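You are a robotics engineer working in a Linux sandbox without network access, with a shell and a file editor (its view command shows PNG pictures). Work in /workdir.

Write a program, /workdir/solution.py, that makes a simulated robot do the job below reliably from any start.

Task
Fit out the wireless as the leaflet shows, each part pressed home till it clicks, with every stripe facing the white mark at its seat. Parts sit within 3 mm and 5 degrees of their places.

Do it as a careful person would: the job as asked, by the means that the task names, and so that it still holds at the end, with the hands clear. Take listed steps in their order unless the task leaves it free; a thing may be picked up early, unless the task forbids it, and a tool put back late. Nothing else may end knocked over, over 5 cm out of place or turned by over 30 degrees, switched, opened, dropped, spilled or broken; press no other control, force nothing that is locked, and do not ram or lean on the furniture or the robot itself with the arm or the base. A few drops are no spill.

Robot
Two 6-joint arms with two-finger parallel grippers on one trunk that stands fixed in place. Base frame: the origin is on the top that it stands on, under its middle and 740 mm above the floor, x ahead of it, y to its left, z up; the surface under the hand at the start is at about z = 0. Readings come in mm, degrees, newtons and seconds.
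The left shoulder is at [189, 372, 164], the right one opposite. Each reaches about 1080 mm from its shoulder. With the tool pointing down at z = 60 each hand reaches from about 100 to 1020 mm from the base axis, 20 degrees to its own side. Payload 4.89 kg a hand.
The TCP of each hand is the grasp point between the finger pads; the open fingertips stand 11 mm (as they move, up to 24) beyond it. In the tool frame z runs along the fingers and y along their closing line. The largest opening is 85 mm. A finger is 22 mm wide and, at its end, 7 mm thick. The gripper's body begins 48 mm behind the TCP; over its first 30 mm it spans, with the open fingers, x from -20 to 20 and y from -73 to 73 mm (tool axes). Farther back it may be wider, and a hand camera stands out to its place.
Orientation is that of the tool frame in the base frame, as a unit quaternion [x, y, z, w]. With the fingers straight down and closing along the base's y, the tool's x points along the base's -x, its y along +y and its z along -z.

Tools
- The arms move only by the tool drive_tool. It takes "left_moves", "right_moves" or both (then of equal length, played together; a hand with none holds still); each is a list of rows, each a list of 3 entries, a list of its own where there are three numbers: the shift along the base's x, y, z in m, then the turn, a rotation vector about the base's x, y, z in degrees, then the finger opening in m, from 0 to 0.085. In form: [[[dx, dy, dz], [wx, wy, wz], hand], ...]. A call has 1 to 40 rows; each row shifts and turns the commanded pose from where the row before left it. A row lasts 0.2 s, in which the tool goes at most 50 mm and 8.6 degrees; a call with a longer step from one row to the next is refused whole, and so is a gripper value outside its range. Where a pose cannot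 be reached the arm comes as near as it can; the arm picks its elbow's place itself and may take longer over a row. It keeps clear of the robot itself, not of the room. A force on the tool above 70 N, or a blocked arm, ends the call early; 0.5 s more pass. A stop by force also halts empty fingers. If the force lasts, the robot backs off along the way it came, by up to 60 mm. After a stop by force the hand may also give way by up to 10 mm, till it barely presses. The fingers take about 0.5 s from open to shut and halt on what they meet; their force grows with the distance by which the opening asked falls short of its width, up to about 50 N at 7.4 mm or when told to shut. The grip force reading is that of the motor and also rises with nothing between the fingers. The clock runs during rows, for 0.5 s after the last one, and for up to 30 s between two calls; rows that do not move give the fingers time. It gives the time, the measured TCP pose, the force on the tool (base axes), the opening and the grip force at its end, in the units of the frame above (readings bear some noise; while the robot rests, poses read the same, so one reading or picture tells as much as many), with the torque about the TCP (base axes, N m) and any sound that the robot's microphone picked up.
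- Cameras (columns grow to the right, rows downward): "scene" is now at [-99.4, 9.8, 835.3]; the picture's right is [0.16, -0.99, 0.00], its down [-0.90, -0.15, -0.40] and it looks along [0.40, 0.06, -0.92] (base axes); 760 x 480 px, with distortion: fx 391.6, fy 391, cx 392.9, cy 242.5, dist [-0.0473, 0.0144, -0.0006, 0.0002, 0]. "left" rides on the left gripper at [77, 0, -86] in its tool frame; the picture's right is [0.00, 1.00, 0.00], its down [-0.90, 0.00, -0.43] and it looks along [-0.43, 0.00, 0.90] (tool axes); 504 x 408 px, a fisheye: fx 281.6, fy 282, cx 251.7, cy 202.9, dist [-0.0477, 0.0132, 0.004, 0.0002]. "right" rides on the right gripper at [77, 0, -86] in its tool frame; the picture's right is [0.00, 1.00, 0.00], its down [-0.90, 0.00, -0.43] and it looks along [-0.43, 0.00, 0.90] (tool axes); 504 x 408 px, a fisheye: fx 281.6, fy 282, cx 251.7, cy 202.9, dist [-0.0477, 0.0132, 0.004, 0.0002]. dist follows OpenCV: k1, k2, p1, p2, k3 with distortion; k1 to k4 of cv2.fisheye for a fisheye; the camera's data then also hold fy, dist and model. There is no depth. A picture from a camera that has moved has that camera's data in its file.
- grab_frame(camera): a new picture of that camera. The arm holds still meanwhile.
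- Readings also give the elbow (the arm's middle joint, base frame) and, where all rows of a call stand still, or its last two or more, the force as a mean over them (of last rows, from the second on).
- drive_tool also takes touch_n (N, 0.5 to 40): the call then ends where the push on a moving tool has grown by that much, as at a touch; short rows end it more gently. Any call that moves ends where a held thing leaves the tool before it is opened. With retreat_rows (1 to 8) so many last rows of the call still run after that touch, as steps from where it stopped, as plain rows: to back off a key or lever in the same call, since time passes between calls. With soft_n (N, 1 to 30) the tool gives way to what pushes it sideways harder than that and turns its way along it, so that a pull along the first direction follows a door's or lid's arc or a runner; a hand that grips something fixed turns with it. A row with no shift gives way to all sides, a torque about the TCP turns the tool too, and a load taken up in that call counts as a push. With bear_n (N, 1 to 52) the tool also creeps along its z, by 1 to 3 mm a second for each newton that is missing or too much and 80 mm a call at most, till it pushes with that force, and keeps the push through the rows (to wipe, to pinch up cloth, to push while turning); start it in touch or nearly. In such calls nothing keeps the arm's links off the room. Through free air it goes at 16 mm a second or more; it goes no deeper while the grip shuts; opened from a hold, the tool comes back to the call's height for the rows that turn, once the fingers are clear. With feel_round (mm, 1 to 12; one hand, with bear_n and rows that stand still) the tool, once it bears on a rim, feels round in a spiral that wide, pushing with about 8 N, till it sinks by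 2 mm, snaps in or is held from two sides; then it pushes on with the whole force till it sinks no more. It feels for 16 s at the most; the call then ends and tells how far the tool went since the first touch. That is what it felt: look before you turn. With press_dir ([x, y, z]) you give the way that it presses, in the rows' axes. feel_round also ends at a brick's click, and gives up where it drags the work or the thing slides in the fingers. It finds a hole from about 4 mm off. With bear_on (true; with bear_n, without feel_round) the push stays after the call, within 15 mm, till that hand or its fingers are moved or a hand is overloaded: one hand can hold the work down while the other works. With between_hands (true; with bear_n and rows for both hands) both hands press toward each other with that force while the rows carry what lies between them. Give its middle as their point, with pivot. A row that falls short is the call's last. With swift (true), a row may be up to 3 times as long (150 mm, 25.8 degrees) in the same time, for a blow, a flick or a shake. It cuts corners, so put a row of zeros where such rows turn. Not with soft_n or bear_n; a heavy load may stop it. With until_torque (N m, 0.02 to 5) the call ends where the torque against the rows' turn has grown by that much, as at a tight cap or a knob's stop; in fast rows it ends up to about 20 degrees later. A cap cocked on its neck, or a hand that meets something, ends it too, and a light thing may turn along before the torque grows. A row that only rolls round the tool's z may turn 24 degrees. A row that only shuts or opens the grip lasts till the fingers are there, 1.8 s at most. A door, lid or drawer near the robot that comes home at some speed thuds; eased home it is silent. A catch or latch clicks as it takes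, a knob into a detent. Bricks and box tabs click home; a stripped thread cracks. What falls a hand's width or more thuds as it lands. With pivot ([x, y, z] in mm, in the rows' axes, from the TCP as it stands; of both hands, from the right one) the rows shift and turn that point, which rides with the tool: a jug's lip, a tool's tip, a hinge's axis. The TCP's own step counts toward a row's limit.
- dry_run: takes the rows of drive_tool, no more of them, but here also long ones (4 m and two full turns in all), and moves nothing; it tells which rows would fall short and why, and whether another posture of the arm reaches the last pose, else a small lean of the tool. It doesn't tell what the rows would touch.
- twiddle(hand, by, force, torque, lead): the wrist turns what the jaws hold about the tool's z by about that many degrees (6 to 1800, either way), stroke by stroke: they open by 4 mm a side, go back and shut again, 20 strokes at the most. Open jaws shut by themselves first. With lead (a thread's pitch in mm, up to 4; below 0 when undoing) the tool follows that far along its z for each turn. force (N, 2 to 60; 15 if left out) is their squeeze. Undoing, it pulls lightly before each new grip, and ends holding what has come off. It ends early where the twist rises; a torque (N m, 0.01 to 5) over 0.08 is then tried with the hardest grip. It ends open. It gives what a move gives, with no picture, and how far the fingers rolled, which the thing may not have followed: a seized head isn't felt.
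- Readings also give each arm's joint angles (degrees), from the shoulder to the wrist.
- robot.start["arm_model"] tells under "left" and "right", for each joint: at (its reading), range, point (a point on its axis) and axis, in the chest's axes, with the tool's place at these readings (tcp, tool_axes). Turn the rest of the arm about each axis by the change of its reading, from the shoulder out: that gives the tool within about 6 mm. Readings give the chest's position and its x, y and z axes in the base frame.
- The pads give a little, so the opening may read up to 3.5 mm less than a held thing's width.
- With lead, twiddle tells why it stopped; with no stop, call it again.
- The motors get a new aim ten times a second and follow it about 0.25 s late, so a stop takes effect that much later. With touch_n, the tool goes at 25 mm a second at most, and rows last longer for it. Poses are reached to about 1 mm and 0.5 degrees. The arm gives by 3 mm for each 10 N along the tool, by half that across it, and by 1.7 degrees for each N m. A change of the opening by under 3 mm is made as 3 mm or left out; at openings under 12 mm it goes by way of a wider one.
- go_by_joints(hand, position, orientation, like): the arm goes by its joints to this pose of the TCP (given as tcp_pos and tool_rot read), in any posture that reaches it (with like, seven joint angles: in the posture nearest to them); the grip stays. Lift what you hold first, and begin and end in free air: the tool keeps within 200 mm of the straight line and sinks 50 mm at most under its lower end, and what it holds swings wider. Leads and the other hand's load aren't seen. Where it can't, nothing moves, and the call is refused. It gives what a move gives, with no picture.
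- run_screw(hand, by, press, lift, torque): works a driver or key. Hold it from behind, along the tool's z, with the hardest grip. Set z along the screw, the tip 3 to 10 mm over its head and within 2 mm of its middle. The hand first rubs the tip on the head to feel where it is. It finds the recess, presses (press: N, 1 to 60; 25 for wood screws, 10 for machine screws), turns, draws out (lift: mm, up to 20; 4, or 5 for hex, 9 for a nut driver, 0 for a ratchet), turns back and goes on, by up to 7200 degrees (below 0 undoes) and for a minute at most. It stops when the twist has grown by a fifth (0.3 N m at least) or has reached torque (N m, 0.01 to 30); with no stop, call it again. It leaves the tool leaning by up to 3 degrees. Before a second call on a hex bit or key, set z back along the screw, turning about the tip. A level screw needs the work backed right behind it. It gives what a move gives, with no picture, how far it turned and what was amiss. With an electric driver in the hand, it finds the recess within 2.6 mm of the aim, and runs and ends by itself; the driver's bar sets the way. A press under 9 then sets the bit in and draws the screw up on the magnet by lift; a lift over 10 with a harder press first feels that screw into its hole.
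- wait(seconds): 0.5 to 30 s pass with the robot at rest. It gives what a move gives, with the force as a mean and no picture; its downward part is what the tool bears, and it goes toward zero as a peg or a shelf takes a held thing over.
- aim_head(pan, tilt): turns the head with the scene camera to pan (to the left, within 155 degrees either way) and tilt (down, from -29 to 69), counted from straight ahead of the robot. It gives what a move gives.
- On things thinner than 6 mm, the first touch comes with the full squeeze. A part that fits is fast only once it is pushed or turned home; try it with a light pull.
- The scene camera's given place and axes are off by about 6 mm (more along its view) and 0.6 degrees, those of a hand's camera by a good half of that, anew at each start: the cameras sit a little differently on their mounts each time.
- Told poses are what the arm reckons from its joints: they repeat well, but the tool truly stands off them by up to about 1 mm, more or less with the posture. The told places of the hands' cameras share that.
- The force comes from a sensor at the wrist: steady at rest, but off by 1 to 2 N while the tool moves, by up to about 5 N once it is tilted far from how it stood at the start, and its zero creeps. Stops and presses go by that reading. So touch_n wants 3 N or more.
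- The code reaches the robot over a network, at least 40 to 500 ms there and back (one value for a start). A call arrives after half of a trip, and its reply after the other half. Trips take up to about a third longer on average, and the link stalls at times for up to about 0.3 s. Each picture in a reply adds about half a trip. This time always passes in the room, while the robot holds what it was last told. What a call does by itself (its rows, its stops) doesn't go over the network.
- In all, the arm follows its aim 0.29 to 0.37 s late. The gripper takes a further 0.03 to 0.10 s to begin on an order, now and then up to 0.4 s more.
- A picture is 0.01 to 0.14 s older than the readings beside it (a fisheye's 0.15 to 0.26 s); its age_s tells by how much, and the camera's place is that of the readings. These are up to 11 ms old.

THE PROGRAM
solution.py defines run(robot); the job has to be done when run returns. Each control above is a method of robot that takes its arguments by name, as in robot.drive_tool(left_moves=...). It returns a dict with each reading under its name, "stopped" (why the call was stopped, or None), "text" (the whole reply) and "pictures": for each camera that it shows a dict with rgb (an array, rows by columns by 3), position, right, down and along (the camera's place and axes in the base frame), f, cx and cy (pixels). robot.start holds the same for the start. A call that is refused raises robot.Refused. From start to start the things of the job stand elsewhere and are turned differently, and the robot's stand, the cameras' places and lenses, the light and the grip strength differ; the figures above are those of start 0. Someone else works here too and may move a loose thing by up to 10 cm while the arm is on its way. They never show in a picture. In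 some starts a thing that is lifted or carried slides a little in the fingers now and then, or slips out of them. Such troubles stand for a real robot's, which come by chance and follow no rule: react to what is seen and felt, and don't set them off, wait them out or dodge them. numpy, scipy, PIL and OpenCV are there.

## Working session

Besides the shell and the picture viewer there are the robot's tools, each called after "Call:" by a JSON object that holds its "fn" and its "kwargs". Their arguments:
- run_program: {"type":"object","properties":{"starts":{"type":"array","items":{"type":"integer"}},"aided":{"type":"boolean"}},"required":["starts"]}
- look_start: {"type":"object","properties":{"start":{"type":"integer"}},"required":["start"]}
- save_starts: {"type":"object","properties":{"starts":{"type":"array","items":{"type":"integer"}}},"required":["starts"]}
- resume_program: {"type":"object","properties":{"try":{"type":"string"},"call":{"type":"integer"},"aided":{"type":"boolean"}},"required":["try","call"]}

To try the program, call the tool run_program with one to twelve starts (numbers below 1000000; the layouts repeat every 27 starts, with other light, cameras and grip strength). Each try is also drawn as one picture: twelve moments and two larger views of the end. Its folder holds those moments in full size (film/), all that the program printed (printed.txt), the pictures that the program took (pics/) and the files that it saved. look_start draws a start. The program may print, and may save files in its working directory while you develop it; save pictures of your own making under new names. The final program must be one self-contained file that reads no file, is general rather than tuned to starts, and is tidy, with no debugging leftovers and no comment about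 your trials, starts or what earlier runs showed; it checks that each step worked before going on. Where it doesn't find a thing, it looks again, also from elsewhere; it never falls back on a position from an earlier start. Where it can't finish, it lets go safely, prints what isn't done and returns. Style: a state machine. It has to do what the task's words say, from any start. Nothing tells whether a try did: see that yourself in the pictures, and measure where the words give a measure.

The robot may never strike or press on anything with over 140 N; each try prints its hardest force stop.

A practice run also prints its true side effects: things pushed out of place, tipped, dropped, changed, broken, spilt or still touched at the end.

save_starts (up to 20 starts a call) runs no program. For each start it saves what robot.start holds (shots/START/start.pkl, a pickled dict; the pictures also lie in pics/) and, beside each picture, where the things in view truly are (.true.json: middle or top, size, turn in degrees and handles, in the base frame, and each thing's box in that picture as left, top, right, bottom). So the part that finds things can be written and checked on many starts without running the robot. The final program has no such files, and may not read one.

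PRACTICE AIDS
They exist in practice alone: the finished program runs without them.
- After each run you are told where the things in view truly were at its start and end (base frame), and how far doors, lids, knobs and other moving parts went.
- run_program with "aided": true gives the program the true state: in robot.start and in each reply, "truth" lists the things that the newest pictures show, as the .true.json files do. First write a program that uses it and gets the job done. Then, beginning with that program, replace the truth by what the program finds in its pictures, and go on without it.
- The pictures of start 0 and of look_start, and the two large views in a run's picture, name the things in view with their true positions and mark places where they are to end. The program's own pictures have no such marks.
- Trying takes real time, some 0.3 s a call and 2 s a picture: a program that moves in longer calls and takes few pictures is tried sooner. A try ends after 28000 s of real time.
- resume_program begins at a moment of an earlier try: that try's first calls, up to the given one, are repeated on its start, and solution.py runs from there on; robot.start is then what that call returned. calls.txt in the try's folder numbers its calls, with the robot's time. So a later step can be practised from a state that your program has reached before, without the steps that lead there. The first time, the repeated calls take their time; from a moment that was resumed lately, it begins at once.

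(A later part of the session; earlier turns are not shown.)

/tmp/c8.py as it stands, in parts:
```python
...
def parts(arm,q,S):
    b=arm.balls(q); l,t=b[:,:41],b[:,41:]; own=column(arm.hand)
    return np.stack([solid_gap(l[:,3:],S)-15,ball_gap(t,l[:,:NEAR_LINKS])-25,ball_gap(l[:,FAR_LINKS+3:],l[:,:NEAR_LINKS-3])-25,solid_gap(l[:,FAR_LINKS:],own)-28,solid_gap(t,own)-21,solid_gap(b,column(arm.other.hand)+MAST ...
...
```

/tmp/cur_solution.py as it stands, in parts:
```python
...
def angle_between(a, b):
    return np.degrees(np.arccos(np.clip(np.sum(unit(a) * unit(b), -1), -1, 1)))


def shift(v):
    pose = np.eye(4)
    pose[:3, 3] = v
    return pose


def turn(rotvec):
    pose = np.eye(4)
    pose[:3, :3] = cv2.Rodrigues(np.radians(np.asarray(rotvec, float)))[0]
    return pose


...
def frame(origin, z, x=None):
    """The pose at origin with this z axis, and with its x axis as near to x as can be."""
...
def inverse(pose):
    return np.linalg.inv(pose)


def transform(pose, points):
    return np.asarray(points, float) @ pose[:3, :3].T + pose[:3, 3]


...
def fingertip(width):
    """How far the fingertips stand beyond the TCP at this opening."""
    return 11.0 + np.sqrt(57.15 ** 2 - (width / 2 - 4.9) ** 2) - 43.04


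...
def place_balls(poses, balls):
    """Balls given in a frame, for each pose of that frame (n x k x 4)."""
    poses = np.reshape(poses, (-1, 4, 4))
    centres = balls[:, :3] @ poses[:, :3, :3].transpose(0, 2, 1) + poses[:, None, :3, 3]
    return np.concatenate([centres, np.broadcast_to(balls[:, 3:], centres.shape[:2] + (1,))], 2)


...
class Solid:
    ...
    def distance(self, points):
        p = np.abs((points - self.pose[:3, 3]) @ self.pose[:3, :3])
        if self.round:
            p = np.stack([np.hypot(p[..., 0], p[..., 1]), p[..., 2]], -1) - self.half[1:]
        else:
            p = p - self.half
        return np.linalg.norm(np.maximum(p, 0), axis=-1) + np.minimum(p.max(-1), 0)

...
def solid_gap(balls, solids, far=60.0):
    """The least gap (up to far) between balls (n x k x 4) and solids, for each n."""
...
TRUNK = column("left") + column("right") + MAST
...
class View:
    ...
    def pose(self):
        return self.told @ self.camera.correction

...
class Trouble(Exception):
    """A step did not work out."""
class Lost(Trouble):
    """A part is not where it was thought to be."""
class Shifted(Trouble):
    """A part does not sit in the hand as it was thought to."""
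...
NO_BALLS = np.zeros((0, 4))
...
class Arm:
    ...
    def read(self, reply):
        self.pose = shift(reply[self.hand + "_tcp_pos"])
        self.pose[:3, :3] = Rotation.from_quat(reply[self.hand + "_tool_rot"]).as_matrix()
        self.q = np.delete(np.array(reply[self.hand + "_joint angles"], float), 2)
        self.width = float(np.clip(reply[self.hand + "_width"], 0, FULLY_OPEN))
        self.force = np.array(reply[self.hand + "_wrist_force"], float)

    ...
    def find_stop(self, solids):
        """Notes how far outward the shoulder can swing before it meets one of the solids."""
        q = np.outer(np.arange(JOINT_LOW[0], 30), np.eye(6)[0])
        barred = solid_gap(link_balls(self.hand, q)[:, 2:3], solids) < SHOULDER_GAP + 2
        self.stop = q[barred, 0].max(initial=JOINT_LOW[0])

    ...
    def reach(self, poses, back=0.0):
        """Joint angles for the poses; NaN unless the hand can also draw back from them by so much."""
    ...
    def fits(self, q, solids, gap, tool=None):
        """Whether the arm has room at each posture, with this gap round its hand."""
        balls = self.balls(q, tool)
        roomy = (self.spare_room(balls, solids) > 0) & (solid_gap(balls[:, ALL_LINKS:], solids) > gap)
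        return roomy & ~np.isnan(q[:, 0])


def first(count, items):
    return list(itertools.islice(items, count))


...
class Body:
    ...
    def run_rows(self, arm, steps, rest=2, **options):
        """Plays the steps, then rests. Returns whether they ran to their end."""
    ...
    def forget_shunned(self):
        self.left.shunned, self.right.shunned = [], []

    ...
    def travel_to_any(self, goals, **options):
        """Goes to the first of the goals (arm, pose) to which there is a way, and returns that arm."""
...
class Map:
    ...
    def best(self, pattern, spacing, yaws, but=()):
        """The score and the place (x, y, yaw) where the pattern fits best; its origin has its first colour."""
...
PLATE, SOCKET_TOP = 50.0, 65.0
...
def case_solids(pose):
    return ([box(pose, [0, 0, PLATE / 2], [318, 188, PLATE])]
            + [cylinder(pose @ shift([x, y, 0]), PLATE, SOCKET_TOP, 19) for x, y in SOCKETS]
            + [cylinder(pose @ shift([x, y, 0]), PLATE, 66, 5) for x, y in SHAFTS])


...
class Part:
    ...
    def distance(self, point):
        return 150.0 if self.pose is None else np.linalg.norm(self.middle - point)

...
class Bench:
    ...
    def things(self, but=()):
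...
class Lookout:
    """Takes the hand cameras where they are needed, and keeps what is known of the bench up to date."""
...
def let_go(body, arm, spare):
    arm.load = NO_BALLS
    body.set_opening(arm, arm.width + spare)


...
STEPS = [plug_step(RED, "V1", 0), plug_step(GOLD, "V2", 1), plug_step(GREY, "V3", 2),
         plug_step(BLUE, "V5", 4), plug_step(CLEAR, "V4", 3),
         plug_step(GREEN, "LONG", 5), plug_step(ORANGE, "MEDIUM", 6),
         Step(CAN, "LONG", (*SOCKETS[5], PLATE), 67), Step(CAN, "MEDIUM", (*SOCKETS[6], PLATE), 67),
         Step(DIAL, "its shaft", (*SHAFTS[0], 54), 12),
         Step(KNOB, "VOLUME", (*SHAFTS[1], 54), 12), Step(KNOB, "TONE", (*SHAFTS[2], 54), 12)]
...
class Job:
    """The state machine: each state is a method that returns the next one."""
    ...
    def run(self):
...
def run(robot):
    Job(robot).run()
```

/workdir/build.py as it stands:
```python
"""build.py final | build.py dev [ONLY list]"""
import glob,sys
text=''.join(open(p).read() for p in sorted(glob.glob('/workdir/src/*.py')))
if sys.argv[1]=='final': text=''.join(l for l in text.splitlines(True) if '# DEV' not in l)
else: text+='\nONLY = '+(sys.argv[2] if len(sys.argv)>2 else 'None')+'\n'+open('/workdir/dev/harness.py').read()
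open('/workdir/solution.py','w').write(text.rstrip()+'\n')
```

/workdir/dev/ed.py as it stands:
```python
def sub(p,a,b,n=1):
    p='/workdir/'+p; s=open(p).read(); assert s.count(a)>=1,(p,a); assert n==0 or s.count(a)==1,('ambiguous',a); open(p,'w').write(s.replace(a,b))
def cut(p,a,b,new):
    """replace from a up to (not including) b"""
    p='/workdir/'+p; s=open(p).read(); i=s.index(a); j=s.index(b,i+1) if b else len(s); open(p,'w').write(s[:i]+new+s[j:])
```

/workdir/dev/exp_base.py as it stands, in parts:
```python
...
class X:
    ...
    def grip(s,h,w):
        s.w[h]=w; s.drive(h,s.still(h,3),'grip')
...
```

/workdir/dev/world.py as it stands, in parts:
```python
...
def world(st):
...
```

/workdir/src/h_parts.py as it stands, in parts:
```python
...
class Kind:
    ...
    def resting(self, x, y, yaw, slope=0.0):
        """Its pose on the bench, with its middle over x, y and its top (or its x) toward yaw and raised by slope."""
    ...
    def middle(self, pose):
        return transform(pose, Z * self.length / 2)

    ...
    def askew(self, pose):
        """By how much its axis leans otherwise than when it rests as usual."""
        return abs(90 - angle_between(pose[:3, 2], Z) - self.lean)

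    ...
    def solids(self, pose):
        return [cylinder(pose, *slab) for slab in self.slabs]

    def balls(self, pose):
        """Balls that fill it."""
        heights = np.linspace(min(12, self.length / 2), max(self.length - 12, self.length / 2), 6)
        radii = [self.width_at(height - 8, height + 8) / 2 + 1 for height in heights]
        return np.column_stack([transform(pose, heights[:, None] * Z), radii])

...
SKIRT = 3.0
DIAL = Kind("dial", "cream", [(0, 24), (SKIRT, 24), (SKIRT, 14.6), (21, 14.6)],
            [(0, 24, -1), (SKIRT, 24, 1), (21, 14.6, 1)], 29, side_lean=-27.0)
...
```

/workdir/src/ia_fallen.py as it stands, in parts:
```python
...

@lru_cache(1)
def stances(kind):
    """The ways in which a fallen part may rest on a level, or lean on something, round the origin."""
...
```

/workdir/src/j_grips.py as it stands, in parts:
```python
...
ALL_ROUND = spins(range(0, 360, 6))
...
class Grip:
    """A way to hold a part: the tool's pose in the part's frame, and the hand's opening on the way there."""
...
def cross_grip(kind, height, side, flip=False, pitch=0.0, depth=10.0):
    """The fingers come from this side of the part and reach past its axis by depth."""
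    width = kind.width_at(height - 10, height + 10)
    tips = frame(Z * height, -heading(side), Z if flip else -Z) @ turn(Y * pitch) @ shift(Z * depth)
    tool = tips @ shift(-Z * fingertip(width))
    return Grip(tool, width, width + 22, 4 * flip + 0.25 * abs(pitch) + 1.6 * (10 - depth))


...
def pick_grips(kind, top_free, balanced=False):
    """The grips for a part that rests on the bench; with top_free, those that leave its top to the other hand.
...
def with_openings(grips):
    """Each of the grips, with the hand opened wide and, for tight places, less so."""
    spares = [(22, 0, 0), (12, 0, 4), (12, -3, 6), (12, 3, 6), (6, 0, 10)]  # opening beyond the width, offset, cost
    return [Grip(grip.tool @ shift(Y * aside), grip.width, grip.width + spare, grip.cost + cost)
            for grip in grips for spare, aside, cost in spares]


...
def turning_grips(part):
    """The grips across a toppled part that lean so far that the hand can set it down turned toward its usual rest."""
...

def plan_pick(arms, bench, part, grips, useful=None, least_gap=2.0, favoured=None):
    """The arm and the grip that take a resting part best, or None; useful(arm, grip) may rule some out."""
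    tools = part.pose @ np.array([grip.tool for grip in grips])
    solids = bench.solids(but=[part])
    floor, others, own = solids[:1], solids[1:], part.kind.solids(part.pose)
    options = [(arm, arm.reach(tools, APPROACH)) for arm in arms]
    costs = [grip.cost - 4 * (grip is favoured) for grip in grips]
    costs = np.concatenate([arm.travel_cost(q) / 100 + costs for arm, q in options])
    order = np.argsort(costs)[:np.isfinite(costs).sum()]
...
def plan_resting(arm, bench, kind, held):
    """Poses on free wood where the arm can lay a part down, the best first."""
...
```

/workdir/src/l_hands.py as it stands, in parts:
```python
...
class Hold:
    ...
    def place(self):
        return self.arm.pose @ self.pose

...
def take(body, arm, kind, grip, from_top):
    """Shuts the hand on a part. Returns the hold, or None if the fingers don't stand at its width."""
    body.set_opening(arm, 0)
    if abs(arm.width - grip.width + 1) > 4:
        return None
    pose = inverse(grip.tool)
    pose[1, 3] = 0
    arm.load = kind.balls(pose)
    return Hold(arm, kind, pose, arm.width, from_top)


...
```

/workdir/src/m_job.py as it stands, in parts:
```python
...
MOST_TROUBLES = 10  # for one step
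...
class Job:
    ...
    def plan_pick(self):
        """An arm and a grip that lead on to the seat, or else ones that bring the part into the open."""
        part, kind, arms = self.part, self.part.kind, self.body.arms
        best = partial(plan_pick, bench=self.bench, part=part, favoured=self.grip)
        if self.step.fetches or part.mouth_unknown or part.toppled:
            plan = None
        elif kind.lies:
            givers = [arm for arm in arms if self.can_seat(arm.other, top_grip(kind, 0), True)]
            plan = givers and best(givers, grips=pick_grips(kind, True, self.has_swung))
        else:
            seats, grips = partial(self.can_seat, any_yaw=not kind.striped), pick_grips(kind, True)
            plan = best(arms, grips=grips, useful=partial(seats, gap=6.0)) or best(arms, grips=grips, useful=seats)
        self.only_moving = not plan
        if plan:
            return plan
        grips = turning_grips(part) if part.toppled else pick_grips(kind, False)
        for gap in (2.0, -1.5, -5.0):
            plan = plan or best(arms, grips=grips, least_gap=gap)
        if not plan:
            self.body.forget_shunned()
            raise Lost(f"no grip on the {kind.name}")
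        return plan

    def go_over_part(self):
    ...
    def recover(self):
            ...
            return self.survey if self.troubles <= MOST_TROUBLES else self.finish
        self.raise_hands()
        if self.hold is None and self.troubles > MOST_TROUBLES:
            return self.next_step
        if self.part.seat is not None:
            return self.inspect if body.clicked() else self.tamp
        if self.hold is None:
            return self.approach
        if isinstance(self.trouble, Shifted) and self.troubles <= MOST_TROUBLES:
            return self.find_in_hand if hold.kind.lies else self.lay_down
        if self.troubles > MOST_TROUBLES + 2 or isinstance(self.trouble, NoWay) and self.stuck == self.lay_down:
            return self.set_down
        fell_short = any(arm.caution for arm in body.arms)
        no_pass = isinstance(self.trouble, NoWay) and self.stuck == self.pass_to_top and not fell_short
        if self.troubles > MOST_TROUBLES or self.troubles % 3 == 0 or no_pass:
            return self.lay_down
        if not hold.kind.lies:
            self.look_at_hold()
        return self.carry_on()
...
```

View /workdir/v/a.png

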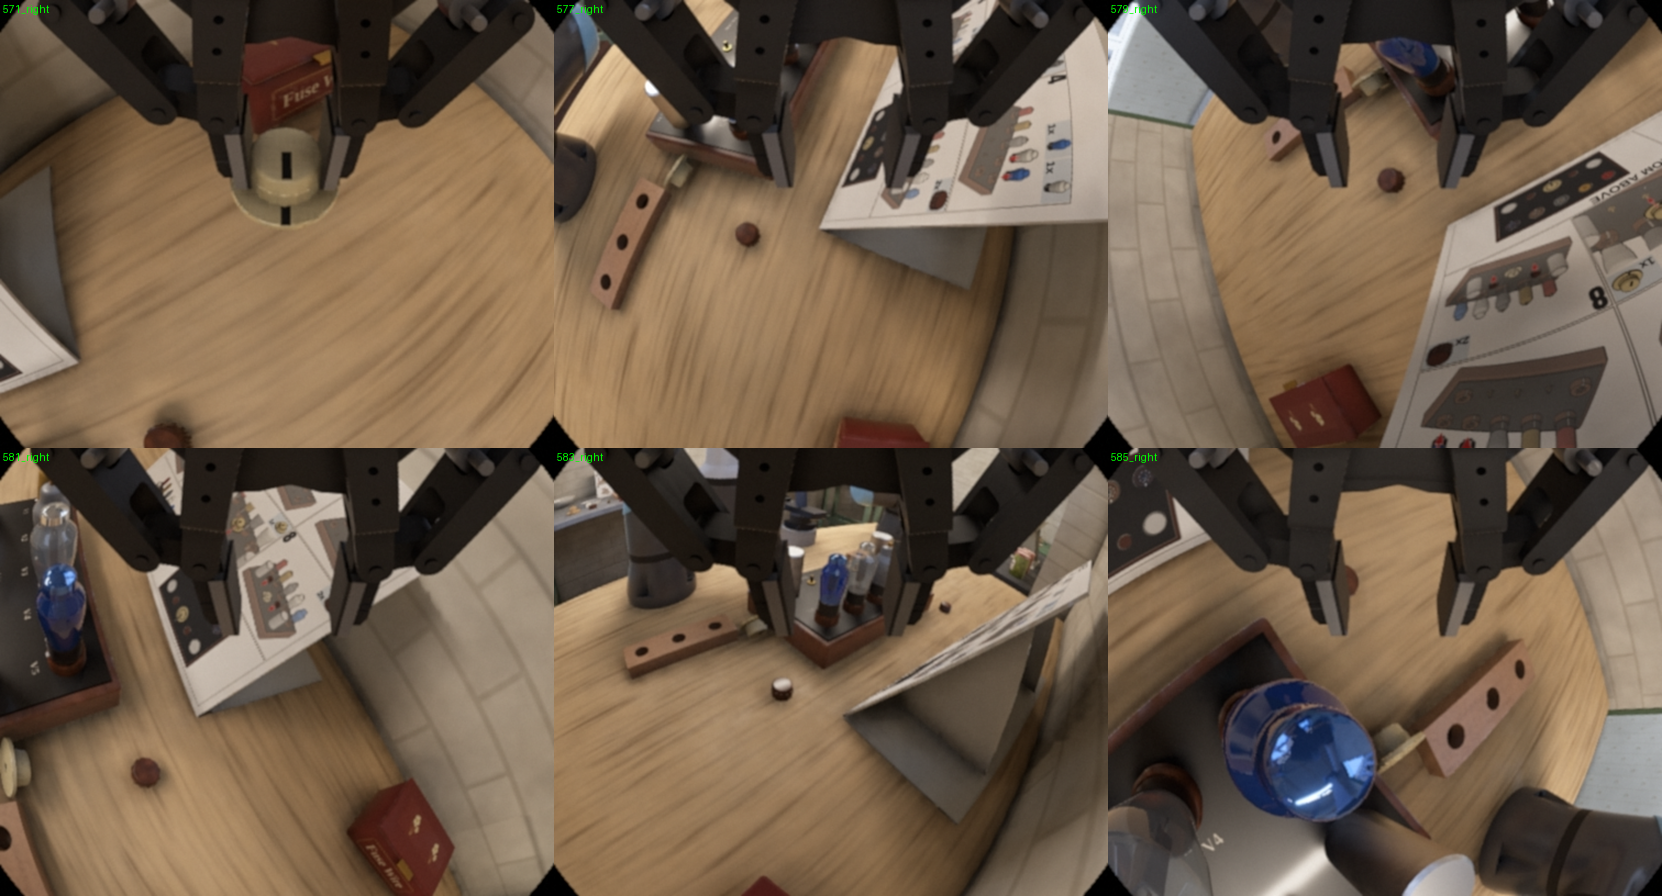

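```bash
cd /workdir && cat dev/world.py; cat src/e_motion.py
```

```text
exec(open('/workdir/dev/ds.py').read())
exec(open('/workdir/dev/mock.py').read())
K={'red':RED,'gold':GOLD,'grey':GREY,'blue':BLUE,'clear':CLEAR,'green':GREEN,'orange':ORANGE,'screening':CAN,'tuning':DIAL,'fluted':KNOB}
poses=pickle.load(open('/workdir/dev/poses.pkl','rb')); calib=pickle.load(open('/workdir/dev/calib.pkl','rb'))
def world(st):
    T=pickle.load(open(glob.glob(f'/workdir/runs/01[123]_start{st}/log.pkl')[0],'rb'))['truth']
    b=Bench(); b.unexplored=[]; b.case=calib[st][0]; up=lambda t:upright([*t['centre'][:2],0],t['yaw'])
    b.fixtures[LEAFLET]=up(tfind(T,'leaflet')[0]); c=[t for t in T if 'coffer' in t['name']][0]; b.fixtures[COFFER]=upright([*c['centre'][:2],0],-84)
    b.fixtures[RACKS[0]]=up(tfind(T,'long valve rack')[0])@shift(-30*X); b.fixtures[RACKS[1]]=up(tfind(T,'short valve rack')[0])
    b.right=c['centre'][1]-220; b.left=max(540,c['centre'][1]+1135); b.edges=(min(b.right,-540),b.left)
    order=[RED,GOLD,GREY,BLUE,CLEAR,GREEN,ORANGE,CAN,DIAL,KNOB]
    b.parts=sorted([Part(K[n],shift(np.r_[(c-K[n].middle(P))[:2],0])@P) for n,P,c in poses[st]],key=lambda p:order.index(p.kind))
    return b,Body(Mock(globals(),st),b)


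# ---------------------------------------------------------------- moving

class Trouble(Exception):
    """A step did not work out."""


class Lost(Trouble):
    """A part is not where it was thought to be."""


class Shifted(Trouble):
    """A part does not sit in the hand as it was thought to."""


class NoWay(Trouble):
    """No free way leads to a pose; nothing has been run into."""


NO_BALLS = np.zeros((0, 4))
TRANSIT_GAP, ARMS_GAP = 25.0, 32.0
GIVE = 0.43  # mm that an arm gives for each newton of a downward push
HARDEST_PUSH = 52.0
CRAMPED = np.array([10, 10, 10, 10, 25, 6])  # degrees from the limits
STRETCHED = 28.0  # degrees of the elbow
SHOULDER_GAP = 6.0
PARKED = np.array([[j1, j2, j3, j2 + j3, 90.0, 0.0] for j1 in range(-80, 101, 20)
                   for j2 in (-25, -10, 5, 20) for j3 in (30, 50, 70, 90, 105) if 10 < j2 + j3 < 95])


class Arm:
    """What is known of one arm: its readings, the opening it was told and what it holds."""

    def __init__(self, hand, start):
        self.hand, self.other = hand, None
        self.read(start)
        self.opening, self.load = FULLY_OPEN, NO_BALLS
        self.shunned = []  # postures to which no way was found
        self.caution = 0.0  # added to the margins once the arm has fallen short
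        self.stop = JOINT_LOW[0]  # how far the first joint can swing outward once all parts are seated
        self.camera = Camera(start["pictures"][hand], self.pose)
        self.side = 1 if hand == "left" else -1

    def read(self, reply):
        self.pose = shift(reply[self.hand + "_tcp_pos"])
        self.pose[:3, :3] = Rotation.from_quat(reply[self.hand + "_tool_rot"]).as_matrix()
        self.q = np.delete(np.array(reply[self.hand + "_joint angles"], float), 2)
        self.width = float(np.clip(reply[self.hand + "_width"], 0, FULLY_OPEN))
        self.force = np.array(reply[self.hand + "_wrist_force"], float)

    @property
    def roll(self):
        """How far the last joint is turned about the tool's z."""
        return -self.side * self.q[5]

    def tool_balls(self):
        return np.concatenate([hand_balls(self.width), self.load])

    def balls(self, q=None, tool=None):
        """The links and the hand with its load, as they stand or at each row of q."""
        poses = self.pose if q is None else tool_poses(self.hand, q)
        tool = place_balls(poses, self.tool_balls() if tool is None else tool)
        return np.concatenate([link_balls(self.hand, self.q if q is None else q), tool], 1)

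    def room_to_robot(self, balls):
        """Room beyond the margins that the links and the hand need to the robot's body."""
        links, tool, own = balls[:, :ALL_LINKS], balls[:, ALL_LINKS:], column(self.hand)
        return np.min([ball_gap(tool, links[:, :NEAR_LINKS]) - 25,
                       ball_gap(links[:, FAR_LINKS + 3:], links[:, :NEAR_LINKS - 3]) - 25,
                       solid_gap(links[:, FAR_LINKS:], own) - 28, solid_gap(tool, own) - 21,
                       solid_gap(balls, column(self.other.hand) + MAST) - 22], 0) - self.caution

    def spare_room(self, balls, solids):
        """The least of that room and of what the links have to spare to the solids."""
        return np.min([self.room_to_robot(balls), solid_gap(balls[:, 3:ALL_LINKS], solids) - 15,
                       solid_gap(balls[:, 2:3], solids) - SHOULDER_GAP], 0)

    def find_stop(self, solids):
        """Notes how far outward the shoulder can swing before it meets one of the solids."""
        q = np.outer(np.arange(JOINT_LOW[0], 30), np.eye(6)[0])
        barred = solid_gap(link_balls(self.hand, q)[:, 2:3], solids) < SHOULDER_GAP + 2
        self.stop = q[barred, 0].max(initial=JOINT_LOW[0])

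    def at_ease(self, q, spare=0.0):
        """Whether each posture is neither past the stop nor stretched out, with so much to spare."""
        return (q[..., 0] >= self.stop + spare) & (q[..., 2] > STRETCHED + spare)

    def travel_cost(self, q):
        """The length of the way to each posture, with extras for those near the joints' limits or not at ease."""
        cramped = np.maximum(CRAMPED - np.minimum(q - JOINT_LOW, JOINT_HIGH - q), 0).sum(-1)
        return np.linalg.norm((q - self.q) * JOINT_TRAVEL, axis=-1) + 25 * cramped + 2e4 * ~self.at_ease(q)

    def reach(self, poses, back=0.0):
        """Joint angles for the poses; NaN unless the hand can also draw back from them by so much."""
        q = joint_angles(self.hand, poses)
        if back:
            q[~(np.abs(joint_angles(self.hand, poses @ shift(-Z * back)) - q).max(1) < 60)] = np.nan
        for posture in self.shunned:
            q[np.abs(q - posture)[:, :5].max(1) < 12] = np.nan
        return q

    def fits(self, q, solids, gap, tool=None):
        """Whether the arm has room at each posture, with this gap round its hand."""
        balls = self.balls(q, tool)
        roomy = (self.spare_room(balls, solids) > 0) & (solid_gap(balls[:, ALL_LINKS:], solids) > gap)
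        return roomy & ~np.isnan(q[:, 0])


def first(count, items):
    return list(itertools.islice(items, count))


def in_order(costs, test, most=1500):
    """The indices that pass the test, the cheapest first; the test is given them in batches."""
    order = np.argsort(costs)[:min(most, np.isfinite(costs).sum())]
    for begin in range(0, len(order), 40):
        batch = order[begin:begin + 40]
        yield from batch[test(batch)]


def joint_line(a, b, step):
    count = max(1, int(np.ceil(np.linalg.norm((b - a) * JOINT_TRAVEL) / step)))
    return a + np.arange(1, count + 1)[:, None] / count * (b - a)


def pose_line(a, b, step=45.0):
    move, rotvec = difference(a, b)
    return between(a, b, max(1, int(np.ceil(max(np.linalg.norm(move) / step, np.linalg.norm(rotvec) / 8)))))


def as_rows(start, poses):
    """Steps (shift, turn) that lead through the poses, each as long as a row may be."""
    steps, last = [], start
    for pose, following in zip(poses, list(poses[1:]) + [None]):
        if following is not None:
            move, rotvec = difference(last, following)
            if np.linalg.norm(move) < 45 and np.linalg.norm(rotvec) < 8:
                continue
        for part in pose_line(last, pose):
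            steps.append(difference(last, part))
            last = part
    return steps


class Body:
    """The two arms: reads them, plans their ways past the things on the bench, and drives them."""

    def __init__(self, robot, bench):
        self.robot, self.bench = robot, bench
        self.left, self.right = self.arms = [Arm(hand, robot.start) for hand in HANDS]
        self.left.other, self.right.other = self.right, self.left
        self.rng = np.random.default_rng(0)
        self.stopped, self.heard = None, ""

    def run_rows(self, arm, steps, rest=2, **options):
        """Plays the steps, then rests. Returns whether they ran to their end."""
        steps = list(steps) + [(np.zeros(3), np.zeros(3))] * rest
        rows = [[(move / 1000).tolist(), rotvec.tolist(), arm.opening / 1000] for move, rotvec in steps]
        for begin in range(0, len(rows), 40):
            reply = self.robot.drive_tool(**{arm.hand + "_moves": rows[begin:begin + 40]}, **options)
            for each in self.arms:
                each.read(reply)
            self.stopped = reply["stopped"]
            self.heard += str(reply.get("heard") or "")
            for each in self.arms:
                if len(each.load) and each.width < 8:
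                    each.load = NO_BALLS
                    raise Trouble(f"a part slipped out of the {each.hand} hand")
            if self.stopped:
                return False
        return True

    def forget_shunned(self):
        self.left.shunned, self.right.shunned = [], []

    def clicked(self):
        return "snap" in self.heard or "click" in self.heard

    def follow(self, arm, poses, rest=2, **options):
        """Drives through the poses; anything that keeps the hand from the last is trouble."""
        if not self.run_rows(arm, as_rows(arm.pose, poses), rest, **options):
            raise Trouble(f"the {arm.hand} arm was stopped: {self.stopped}")
        move, rotvec = difference(arm.pose, poses[-1])
        if np.linalg.norm(move) > 8 or np.linalg.norm(rotvec) > 4:
            arm.caution = min(arm.caution + 8, 24)
            raise NoWay(f"the {arm.hand} arm fell short")

    def glide(self, arm, goal, rest=2, **options):
        self.follow(arm, pose_line(arm.pose, goal), rest, **options)

    def settle(self, arm, goal):
        """Takes out what is left of the way to a pose."""
        move, rotvec = difference(arm.pose, goal)
        if np.linalg.norm(move) > 0.4 or np.linalg.norm(rotvec) > 0.25:
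            self.glide(arm, goal)

    def feel(self, arm, goal, force):
        """Goes slowly toward a pose. Returns whether a touch ended the way."""
        return not self.run_rows(arm, as_rows(arm.pose, pose_line(arm.pose, goal, 20)), touch_n=force)

    def push_home(self, arm, free, most_way):
        """Pushes down harder and harder, yielding sideways, till a click. Free is the force read in free air.

        Returns whether it clicked; it gives up once the hand has sunk by most_way, or at the hardest push.
        """
        top = arm.pose[2, 3]
        while not self.clicked() and arm.force[2] - free[2] < HARDEST_PUSH and top - arm.pose[2, 3] < most_way:
            step = np.append(np.clip(0.05 * (arm.force - free)[:2], -0.4, 0.4), -2.0)
            if not self.run_rows(arm, [(step, np.zeros(3))] * 2, rest=1):
                break
            print('  push', round(arm.pose[2, 3] - top, 1), arm.force, self.heard)  # DEV
        self.ease_off(arm, free)
        return self.clicked()

    def ease_off(self, arm, free):
        """Raises the hand till it no longer pushes down."""
        self.run_rows(arm, [(Z * (GIVE * max(arm.force[2] - free[2], 0) + 0.4), np.zeros(3))], rest=2)

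    def swivel(self, arm, axis, angle, step=4.0, **options):
        """Turns the hand about the upright through a point. Returns whether it got all the way."""
        turns = spins(np.linspace(0, angle, int(np.ceil(abs(angle) / step)) + 1))
        poses = shift(axis) @ turns @ shift(-axis) @ arm.pose
        return self.run_rows(arm, [difference(a, b) for a, b in zip(poses, poses[1:])], **options)

    def roll(self, arm, angle):
        """Rolls the hand to this angle of its last joint."""
        by = angle - arm.roll
        count = int(np.ceil(abs(by) / 20))
        if count and not self.run_rows(arm, [(np.zeros(3), arm.pose[:3, 2] * by / count)] * count, 3):
            raise Trouble(f"the {arm.hand} hand was stopped: {self.stopped}")

    def set_opening(self, arm, opening):
        opening = float(np.clip(opening, 0, FULLY_OPEN))
        if abs(opening - arm.opening) > 0.5:
            arm.opening = opening
            self.run_rows(arm, [], rest=3)

    def look(self, arm):
        picture = self.robot.grab_frame(camera=arm.hand)["pictures"][arm.hand]
        balls = np.concatenate([each.balls(tool=hand_balls(each.width))[0] for each in self.arms])
        return View(arm.camera, picture, balls)

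    def route(self, arm, goal, mind_other):
        """Joint angles along a free way to the goal's, or None. The margins are less only near a tight end."""
        solids, tool, other = self.bench.solids(), arm.tool_balls(), arm.other.balls()

        def gaps(q):
            balls = arm.balls(q, tool)
            return np.stack([arm.spare_room(balls, solids), solid_gap(balls[:, ALL_LINKS:], solids),
                             ball_gap(balls, other) if mind_other else np.full(len(q), 60.0)], 1)

        ends = np.array([arm.q, goal])
        at_ends, margins = gaps(ends) - 2, [0.0, TRANSIT_GAP, ARMS_GAP + arm.caution]
        for widening in (0.08, 0.0):
            def free(q):
                away = np.linalg.norm((q[:, None] - ends) * JOINT_TRAVEL, axis=2, keepdims=True)
                return np.all(gaps(q) >= np.minimum(margins, (at_ends + widening * away).min(1)), 1)

            way = self.find_way(arm, goal, free)
            if way is not None:
                return way
        return None

    def find_way(self, arm, goal, free):
        """The straight way by the joints, or else the shortest detour, whose postures are all free; or None."""
        direct = joint_line(arm.q, goal, 30)
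        if free(direct).all():
            return direct
        nodes = self.waypoints(arm, goal)
        nodes = np.concatenate([[arm.q, goal], nodes[free(nodes)]])
        lengths = np.linalg.norm((nodes[:, None] - nodes) * JOINT_TRAVEL, axis=2) + 60
        lengths[0, 1] = lengths[1, 0] = np.inf
        passed = set()
        for _ in range(120):
            before = dijkstra(lengths, indices=1, return_predecessors=True)[1]
            if before[0] < 0:
                break
            chain = [0]
            while chain[-1] != 1:
                chain.append(before[chain[-1]])
            for a, b in zip(chain, chain[1:]):
                if (a, b) not in passed:
                    if not free(joint_line(nodes[a], nodes[b], 30)).all():
                        lengths[a, b] = lengths[b, a] = np.inf
                        break
                    passed.add((a, b))
            else:
                return np.concatenate([joint_line(nodes[a], nodes[b], 30) for a, b in zip(chain, chain[1:])])
        return None

    def waypoints(self, arm, goal):
        """Postures that a detour may pass: the ends and the way between them, raised and scattered; and parked ones."""
        shares = np.concatenate([[0, 0, 0, 1, 1, 1], self.rng.uniform(0, 1, 90)])[:, None]
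        q = arm.q + shares * (goal - arm.q)
        q[6:66] += self.rng.normal(0, 1, (60, 6)) * [12, 8, 8, 10, 8, 15]
        q[66:, 0] += self.rng.uniform(-45, 20, 30)
        q[66:, 1:5] = self.rng.choice(PARKED, 30)[:, 1:5]
        poses = tool_poses(arm.hand, q)
        poses[:66, 2, 3] += np.concatenate([[50, 120, 220] * 2, self.rng.uniform(0, 220, 60)])
        q = joint_angles(arm.hand, poses)
        return q[~np.isnan(q[:, 0])]

    def go_along(self, arm, way, last, rest):
        fine = np.concatenate([joint_line(a, b, 8) for a, b in zip([arm.q, *way], way)])
        poses = tool_poses(arm.hand, fine)
        poses[-1] = poses[-1] if last is None else last
        self.follow(arm, poses, rest)

    def make_way(self, arm, balls):
        """Parks the arm clear of the balls (n x k x 4), unless it is clear of them already."""
        balls = balls[::max(1, len(balls) // 12)][None, :, :].reshape(1, -1, 4)
        if ball_gap(arm.balls(), balls, 80.0)[0] >= 48 + arm.other.caution:
            return
        parked = PARKED.copy()
        parked[:, 5] = arm.q[5]
        parked = parked[arm.fits(parked, self.bench.solids(), TRANSIT_GAP)]
        places = arm.balls(parked)
        gap = np.minimum(ball_gap(places, balls, 80.0), ball_gap(places, arm.other.balls(), 80.0))
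        cost = np.where(gap > ARMS_GAP, arm.travel_cost(parked) - 30 * gap, np.inf)
        for best in np.argsort(cost)[:3]:
            way = self.route(arm, parked[best], True) if np.isfinite(cost[best]) else None
            if way is not None:
                return self.go_along(arm, way, None, 1)

    def travel(self, arm, goal, rest=2, keep_other=False, then=None):
        """Goes to a pose by a free way. The other arm makes way, also for the poses in then, unless it is kept."""
        q = joint_angles(arm.hand, goal)[0]
        way = None if np.isnan(q[0]) else self.route(arm, q, keep_other)
        if way is not None and not keep_other:
            swept = arm.balls(way)
            later = [] if then is None else [arm.balls(joint_angles(arm.hand, then))]
            self.make_way(arm.other, np.concatenate([swept[::-1]] + later))
            gaps = ball_gap(swept, arm.other.balls())
            if gaps.min() < ARMS_GAP + arm.caution:
                way = self.route(arm, q, True) if gaps[-1] > TRANSIT_GAP else None
        if way is None:
            arm.shunned += [] if keep_other else [q]
            raise NoWay(f"no free way for the {arm.hand} arm")
        self.go_along(arm, way, goal, rest)

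    def travel_to_any(self, goals, **options):
        """Goes to the first of the goals (arm, pose) to which there is a way, and returns that arm."""
        for arm, pose in itertools.islice(goals, 6):
            try:
                self.travel(arm, pose, **options)
                return arm
            except NoWay:
                continue
        raise NoWay("no place to go to can be reached")

    def viewpoints(self, arms, target, distances, sights, costs=0.0, holder=None, held=None):
        """Arms and poses that show the target along one of the sights, the handiest first.

        The costs go with the sights. The arm keeps clear of the balls in holder and held, the sight of the former.
        """
        yaws, solids = np.arange(0, 360, 24), self.bench.solids()
        costs = np.tile(np.repeat(np.broadcast_to(costs, len(sights)), len(yaws)), len(distances))

        def options(arm):
            poses = arm.camera.aims(target, distances, sights, yaws)
            q, eyes = arm.reach(poses), (poses @ arm.camera.mount)[:, :3, 3]

            def test(batch):
                balls, out = arm.balls(q[batch]), eyes[batch] - target
                sight = beads(target + 45 * unit(out), target + 0.7 * out, 6, 14)
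                good = arm.fits(q[batch], solids, TRANSIT_GAP - 5) & (ball_gap(sight, balls[:, :ALL_LINKS]) > 10)
                good &= solid_gap(sight, TRUNK + self.bench.tall_things()) > 0
                if holder is not None:
                    good &= ball_gap(balls, np.concatenate([holder, held])[None]) > ARMS_GAP + arm.caution
                    good &= ball_gap(sight, holder[None]) > 0
                return good

            total = arm.travel_cost(q) + costs
            return ((total[i], arm.hand, i, arm, poses[i]) for i in in_order(total, test))

        return (option[-2:] for option in heapq.merge(*map(options, arms)))
```

```bash
cd /workdir && cat > /tmp/t/e2.py <<'E'
exec(open('/workdir/dev/ed.py').read())
sub('src/j_grips.py','''def plan_pick(arms, bench''','''def freeing_grips(kind):
    """Grips from all round, across a part or from end to end, that only serve to bring it out of a tight place."""
    heights = [SKIRT / 2] if kind is DIAL else kind.length / 2 + np.array([0, -0.3, 0.3]) * kind.length
    grips = [cross_grip(kind, height, 0, *rest)
             for height, *rest in itertools.product(heights, (False, True), range(-90, 91, 30), (10, 2))]
    for x, depth in itertools.product((Y, -Y), (6, 1, -4)) if not kind.lies else ():
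        tool = frame(Z * kind.length / 2, -X, x) @ shift(Z * (depth - fingertip(kind.length)))
        grips.append(Grip(tool, kind.length, kind.length + 22, 6 - depth))
    return with_openings([replace(grip, tool=spin @ grip.tool) for grip in grips for spin in ALL_ROUND[::2]])


def plan_pick(arms, bench''')
sub('src/l_hands.py','''    pose[1, 3] = 0
''','''    pose[1, 3] -= kind.middle(pose)[1]
''')
E
python3 /tmp/t/e2.py
cat > dev/dropstudy.py <<'E'
"""dropstudy.py "[layouts]" n : grips for parts that fell next to things"""
import sys; _a=sys.argv[1:]
exec(open('/workdir/dev/world.py').read())
import collections
rng=np.random.default_rng(int(_a[2]) if len(_a)>2 else 0); T=collections.defaultdict(collections.Counter); fails=[]
for st in eval(_a[0]):
  for si in (0,4,5,7,9,9,10):
    b,body=world(st); step=STEPS[si]; k=step.kind
    for s,p in zip(STEPS[:si],b.parts): p.seat=s.seat; p.pose=None
    part=b.parts[si]; things=b.things(but=[part])+TRUNK
    for arm in body.arms: arm.find_stop([solid for s in STEPS for solid in s.kind.solids(b.case@s.seat)])
    for n in range(int(_a[1])):
        while True:
            x,y=b.case[:2,3]+rng.uniform(-1,1,2)*[200,330]; level=rng.choice([0,0,0,PLATE])
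            slope=rng.choice([0,0,0,0,90-k.lean]) if k.lies else rng.choice([0,k.side_lean-90,k.side_lean-90,-180])
            P=shift(Z*level)@k.resting(x,y,rng.uniform(0,360),slope); sk=place_balls(P,k.skin)
            g=solid_gap(place_balls(shift(Z*1.)@P,k.skin),things)[0]
            on=case_solids(b.case)[0].distance(np.array([[x,y,10.]]))[0]<-10
            if 0<g<6 and on==(level>0) and solid_gap(sk,TRUNK)[0]>0: break
        part.pose=P; t0=time.process_time()
        grips=turning_grips(part) if part.toppled else pick_grips(k,False); plan=None; how='none'
        for gap in (2.0,-1.5,-5.0):
            if not plan:
                plan=plan_pick(body.arms,b,part,grips,least_gap=gap); how=f'usual{gap}' if plan else how
        t1=time.process_time()
        if how in('none','usual-5.0'):
            fg=freeing_grips(k); p2=None
            for gap in (2.0,-1.5,-5.0):
                if not p2:
                    p2=plan_pick(body.arms,b,part,fg,least_gap=gap); how+=f' free{gap}' if p2 else ''
            plan=p2 or plan
            if p2:
                arm,g=p2; held=inverse(g.tool); arm.width=g.width; arm.load=k.balls(held)
                how+=' rest' if first(1,plan_resting(arm,b,k,held)) else ' NOREST'
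                arm.load=NO_BALLS; arm.width=85.
        T[k.name+(' toppled' if part.toppled else '')+(' on case' if level else '')][how]+=1
        if not plan: fails.append((st,si,P)); print(st,k.name,np.round(k.middle(P)),round(k.askew(P)),'case',np.round(transform(inverse(b.case),k.middle(P))),f'{t1-t0:.1f}s {time.process_time()-t1:.1f}s',flush=True)
for k,c in sorted(T.items()): print(k,dict(c))
pickle.dump(fails,open(f'/tmp/t/fails{_a[0][1]}.pkl','wb'))
E
(OMP_NUM_THREADS=1 timeout 560 python3 dev/dropstudy.py "[0,5,11,15]" 6 > /tmp/t/d0.txt 2>&1 & OMP_NUM_THREADS=1 timeout 560 python3 dev/dropstudy.py "[3,8,20,24]" 6 1 > /tmp/t/d1.txt 2>&1; wait); cat /tmp/t/d0.txt /tmp/t/d1.txt
```

```text
0 clear valve [150. 456.  56.] 85 case [-321. -187.   56.] 9.8s 5.6s
5 green coil [ 86. 320.  16.] 0 case [-87. 304.  16.] 3.8s 5.1s
5 can [102. 328.  38.] 90 case [-69. 307.  38.] 10.8s 7.1s
5 dial [60. 53. 18.] 117 case [-184.   54.   18.] 2.6s 3.9s
11 green coil [ 454. -152.   16.] 0 case [ -3. 112.  16.] 9.3s 11.9s
can {'usual2.0': 13}
can on case {'usual2.0': 3}
can toppled {'usual2.0': 5, 'none': 1}
can toppled on case {'usual2.0': 2}
clear valve {'usual2.0': 16}
clear valve on case {'usual2.0': 2}
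clear valve toppled {'usual2.0': 3, 'none': 1}
clear valve toppled on case {'usual2.0': 2}
dial {'usual2.0': 8}
dial on case {'usual2.0': 2}
dial toppled {'none free-1.5 rest': 2, 'usual2.0': 20, 'none free2.0 rest': 5, 'usual-1.5': 2, 'none': 1, 'usual-5.0 free2.0 rest': 2}
dial toppled on case {'usual2.0': 3, 'usual-1.5': 2, 'none free2.0 rest': 1}
green coil {'usual-5.0 free-5.0 rest': 1, 'usual2.0': 11, 'none': 2}
green coil on case {'usual2.0': 5}
green coil toppled {'usual2.0': 2}
green coil toppled on case {'usual2.0': 3}
knob {'usual2.0': 1}
knob on case {'usual2.0': 2}
knob toppled {'usual2.0': 10, 'usual-1.5': 2, 'usual-5.0 free2.0 NOREST': 2}
knob toppled on case {'usual2.0': 3, 'none free2.0 NOREST': 1, 'usual-1.5': 3}
red valve {'usual2.0': 15, 'usual-1.5': 1}
red valve on case {'usual2.0': 1}
red valve toppled {'usual2.0': 5}
red valve toppled on case {'usual2.0': 2}
3 can [ 163. -389.   22.] 0 case [ 244. -182.   22.] 4.1s 4.5s
24 can [ 139. -359.   22.] 0 case [299. -79.  22.] 3.8s 5.2s
24 dial [ 156. -388.   10.] 180 case [328. -63.  11.] 3.1s 2.5s
can {'usual2.0': 13, 'none': 2, 'usual-1.5': 1, 'usual-5.0 free-1.5 rest': 1, 'usual-5.0 free2.0 rest': 1}
can on case {'usual2.0': 1}
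can toppled {'usual2.0': 2}
can toppled on case {'usual2.0': 3}
clear valve {'usual2.0': 21}
clear valve on case {'usual2.0': 2}
clear valve toppled {'usual2.0': 1}
dial {'usual2.0': 7}
dial on case {'usual2.0': 5}
dial toppled {'none free2.0 rest': 6, 'usual2.0': 19, 'usual-5.0 free2.0 rest': 2, 'usual-1.5': 1, 'none': 1}
dial toppled on case {'usual2.0': 6, 'usual-5.0 free2.0 rest': 1}
green coil {'usual2.0': 10, 'usual-1.5': 2}
green coil on case {'usual2.0': 6}
green coil toppled {'usual2.0': 5}
green coil toppled on case {'usual2.0': 1}
knob {'usual2.0': 2, 'usual-5.0 free-1.5 rest': 1}
knob on case {'usual-1.5': 1, 'usual2.0': 2}
knob toppled {'usual-5.0 free2.0 NOREST': 1, 'none free-1.5 NOREST': 1, 'usual2.0': 7, 'usual-1.5': 2, 'none free2.0 rest': 1}
knob toppled on case {'usual-1.5': 1, 'usual2.0': 4, 'usual-5.0 free-1.5 rest': 1}
red valve {'usual2.0': 16}
red valve on case {'usual2.0': 3}
red valve toppled {'usual2.0': 4}
red valve toppled on case {'usual2.0': 1}
```

```bash
cd /workdir && cat > /tmp/t/e3.py <<'E'
exec(open('/workdir/dev/ed.py').read())
sub('src/m_job.py','''        grips = turning_grips(part) if part.toppled else pick_grips(kind, False)
        for gap in (2.0, -1.5, -5.0):
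            plan = plan or best(arms, grips=grips, least_gap=gap)
        if not plan:
            self.body.forget_shunned()
            raise Lost(f"no grip on the {kind.name}")
        return plan
''','''        usual = turning_grips(part) if part.toppled else pick_grips(kind, False)
        for freeing, gap in ((False, 2.0), (False, -1.5), (True, 2.0), (True, -1.5), (False, -5.0), (True, -5.0)):
            plan = best(arms, grips=freeing_grips(kind) if freeing else usual, least_gap=gap)
            if plan:
                return plan
        self.body.forget_shunned()
        raise Lost(f"no grip on the {kind.name}")
''')
sub('src/j_grips.py','''def freeing_grips(kind):''','''@lru_cache(1)
def freeing_grips(kind):''')
sub('src/m_job.py','''        if isinstance(self.trouble, Shifted) and self.troubles <= MOST_TROUBLES:
''','''        if isinstance(self.trouble, Shifted) and self.troubles <= MOST_TROUBLES:
            self.only_moving |= self.troubles % 3 == 0
''')
E
python3 /tmp/t/e3.py; cat dev/force_recover.txt; grep -n "only_moving" src/m_job.py
```

```text
rng = np.random.default_rng(ST)
job.to_do = [STEPS[i] for i in (int(rng.choice([0, 1, 2, 3, 4])), 5, 7, 9, 10, 11)]
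dropped = []
def drop(job=job, rng=rng):
    Job.now = 'drop'
    body, hold, b = job.body, job.hold, job.bench; arm, kind = hold.arm, hold.kind
    mode = rng.choice(['tilt', 'tilt', 'tilt', 'case'] if not kind.lies else ['case', 'rack', 'tilt'] if kind is CAN else ['case', 'case', 'rack', 'part'])
    goals = []
    for _ in range(60):
        pose = arm.pose.copy()
        if mode == 'tilt':
            pose = shift([*rng.uniform([220, -300], [480, 300]), 90]) @ turn(Z * rng.uniform(-180, 180)) @ frame(0 * Z, -Z) @ turn(Y * rng.choice([-1, 1]) * rng.uniform(55, 80))
            if min(s.distance(pose[:3, 3] * [1, 1, 0] + 15 * Z) for s in b.things()) < 60: continue
        elif mode == 'case': pose = b.case @ shift([*rng.uniform([-130, -70], [130, 70]), 130]) @ turn(Z * rng.uniform(-180, 180)) @ frame(0 * Z, -Z)
        elif mode == 'rack': pose = b.fixtures[RACKS[rng.integers(2)]] @ shift([*rng.uniform([-70, -35], [70, 35]), 90]) @ turn(Z * rng.uniform(-180, 180)) @ frame(0 * Z, -Z)
        elif mode == 'part':
            p = rng.choice([p for p in b.parts if p.pose is not None]); pose = shift(p.middle * [1, 1, 0] + [*rng.uniform(-15, 15, 2), 100]) @ turn(Z * rng.uniform(-180, 180)) @ frame(0 * Z, -Z)
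        q = arm.reach(pose)
        if arm.fits(q, b.solids(), 15)[0]: goals.append((arm, pose))
    if goals: body.travel_to_any(iter(goals))
    let_go(body, arm, 30); body.run_rows(arm, [], rest=4)
    raise Trouble(f'FORCED DROP {kind.name} {mode} {np.round(kind.middle(hold.place))}')
_carry = Job.carry_on
def carry_on(self, drop=drop, dropped=dropped, _carry=_carry):
    if self.step in dropped or self.only_moving or self.step.fetches: return _carry(self)
    dropped.append(self.step); return drop
Job.carry_on = carry_on
_ff = Lookout.find_fallen
def ff(self, part, views, area, _ff=_ff):
    _ff(self, part, views, area)
    name = {'can': 'screening can', 'dial': 'tuning dial', 'knob': 'fluted knob'}.get(part.kind.name, part.kind.name)
    print('   FALLEN', part.kind.name, None if part.pose is None else (np.round(part.middle), round(angle_between(part.pose[:3, 2], Z)), part.astray, part.toppled), 'TRUE', [(t['centre'], t['tilt']) for t in Job.truth if t['name'] == name])
Lookout.find_fallen = ff
_fin = Job.finish
def fin(self, _fin=_fin, todo=list(job.to_do)):
    self.done += [s for s in STEPS if s not in todo]; return _fin(self)
Job.finish = fin
Job.plan_ahead = lambda self: self.next_step
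48:        self.only_moving = self.surely_in = self.has_swung = False
191:        self.only_moving = not plan
229:        was_only_moving = self.only_moving
234:        if arm is not self.arm or move > 45 or rotvec > 35 or self.only_moving > was_only_moving:
264:        if self.only_moving:
311:        return self.lay_down if self.only_moving or self.troubles > MOST_TROUBLES else self.pass_to_top
402:            self.only_moving = True  # it may be the wrong way up, so it is laid down and looked at anew
559:            self.only_moving |= self.troubles % 3 == 0
```

```bash
cd /workdir && cat > dev/force_free.txt <<'E'
rng = np.random.default_rng(ST)
job.to_do = [STEPS[i] for i in (4, 9, 10, 11)]
dropped, freed = [], []
def drop(job=job, rng=rng):
    Job.now = 'drop'
    body, hold, b = job.body, job.hold, job.bench; arm, kind = hold.arm, hold.kind
    goals = []
    for _ in range(400):
        pose = shift([*rng.uniform([220, -400], [480, 400]), 75]) @ turn(Z * rng.uniform(-180, 180)) @ frame(0 * Z, -Z) @ turn(Y * rng.choice([-1, 1]) * rng.uniform(55, 70))
        if not 25 < min(s.distance(pose[:3, 3] * [1, 1, 0] + 15 * Z) for s in b.things()) < 45: continue
        q = arm.reach(pose)
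        if arm.fits(q, b.solids(), 12)[0]: goals.append((arm, pose))
    if goals: body.travel_to_any(iter(goals))
    let_go(body, arm, 30); body.run_rows(arm, [], rest=4)
    raise Trouble(f'FORCED DROP {kind.name} {np.round(kind.middle(hold.place))}')
_carry = Job.carry_on
def carry_on(self, drop=drop, dropped=dropped, _carry=_carry, freed=freed):
    if self.only_moving: freed.append(self.step); print('   MOVING with', round(self.grip.width), np.round(self.grip.tool[:3, 1:3].T, 2).tolist())
    if self.step in dropped or self.only_moving or self.step.fetches or self.step.kind.lies: return _carry(self)
    dropped.append(self.step); return drop
Job.carry_on = carry_on
_tg, _fg = turning_grips, freeing_grips
def tg(part, job=job, freed=freed, _tg=_tg, _fg=_fg, ST=ST):
    if job.step in freed: return _tg(part)
    return [g for g in _fg(part.kind) if ST % 4 == 0 or abs(g.tool[2, 1]) > .9]
import sys as _s; _G = Job.run.__globals__; _G['turning_grips'] = tg
_pass = pass_on; fails = []
def po(body, hold, grips, to_top, _pass=_pass, fails=fails):
    if len(fails) < 3: fails.append(1); raise Shifted('FORCED shifted')
    return _pass(body, hold, grips, to_top)
_G['pass_on'] = po
_ff = Lookout.find_fallen
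def ff(self, part, views, area, blank, _ff=_ff):
    _ff(self, part, views, area, blank)
    name = {'can': 'screening can', 'dial': 'tuning dial', 'knob': 'fluted knob'}.get(part.kind.name, part.kind.name)
    print('   FALLEN', part.kind.name, None if part.pose is None else (np.round(part.middle), round(angle_between(part.pose[:3, 2], Z)), part.astray, part.toppled), 'TRUE', [(t['centre'], t['tilt']) for t in Job.truth if t['name'] == name])
Lookout.find_fallen = ff
_fin = Job.finish
def fin(self, _fin=_fin, todo=list(job.to_do)):
    self.done += [s for s in STEPS if s not in todo]; return _fin(self)
Job.finish = fin
Job.plan_ahead = lambda self: self.next_step
E
cp dev/force_free.txt dev/force.py; python3 build.py dev
```

```text
(no output)
```

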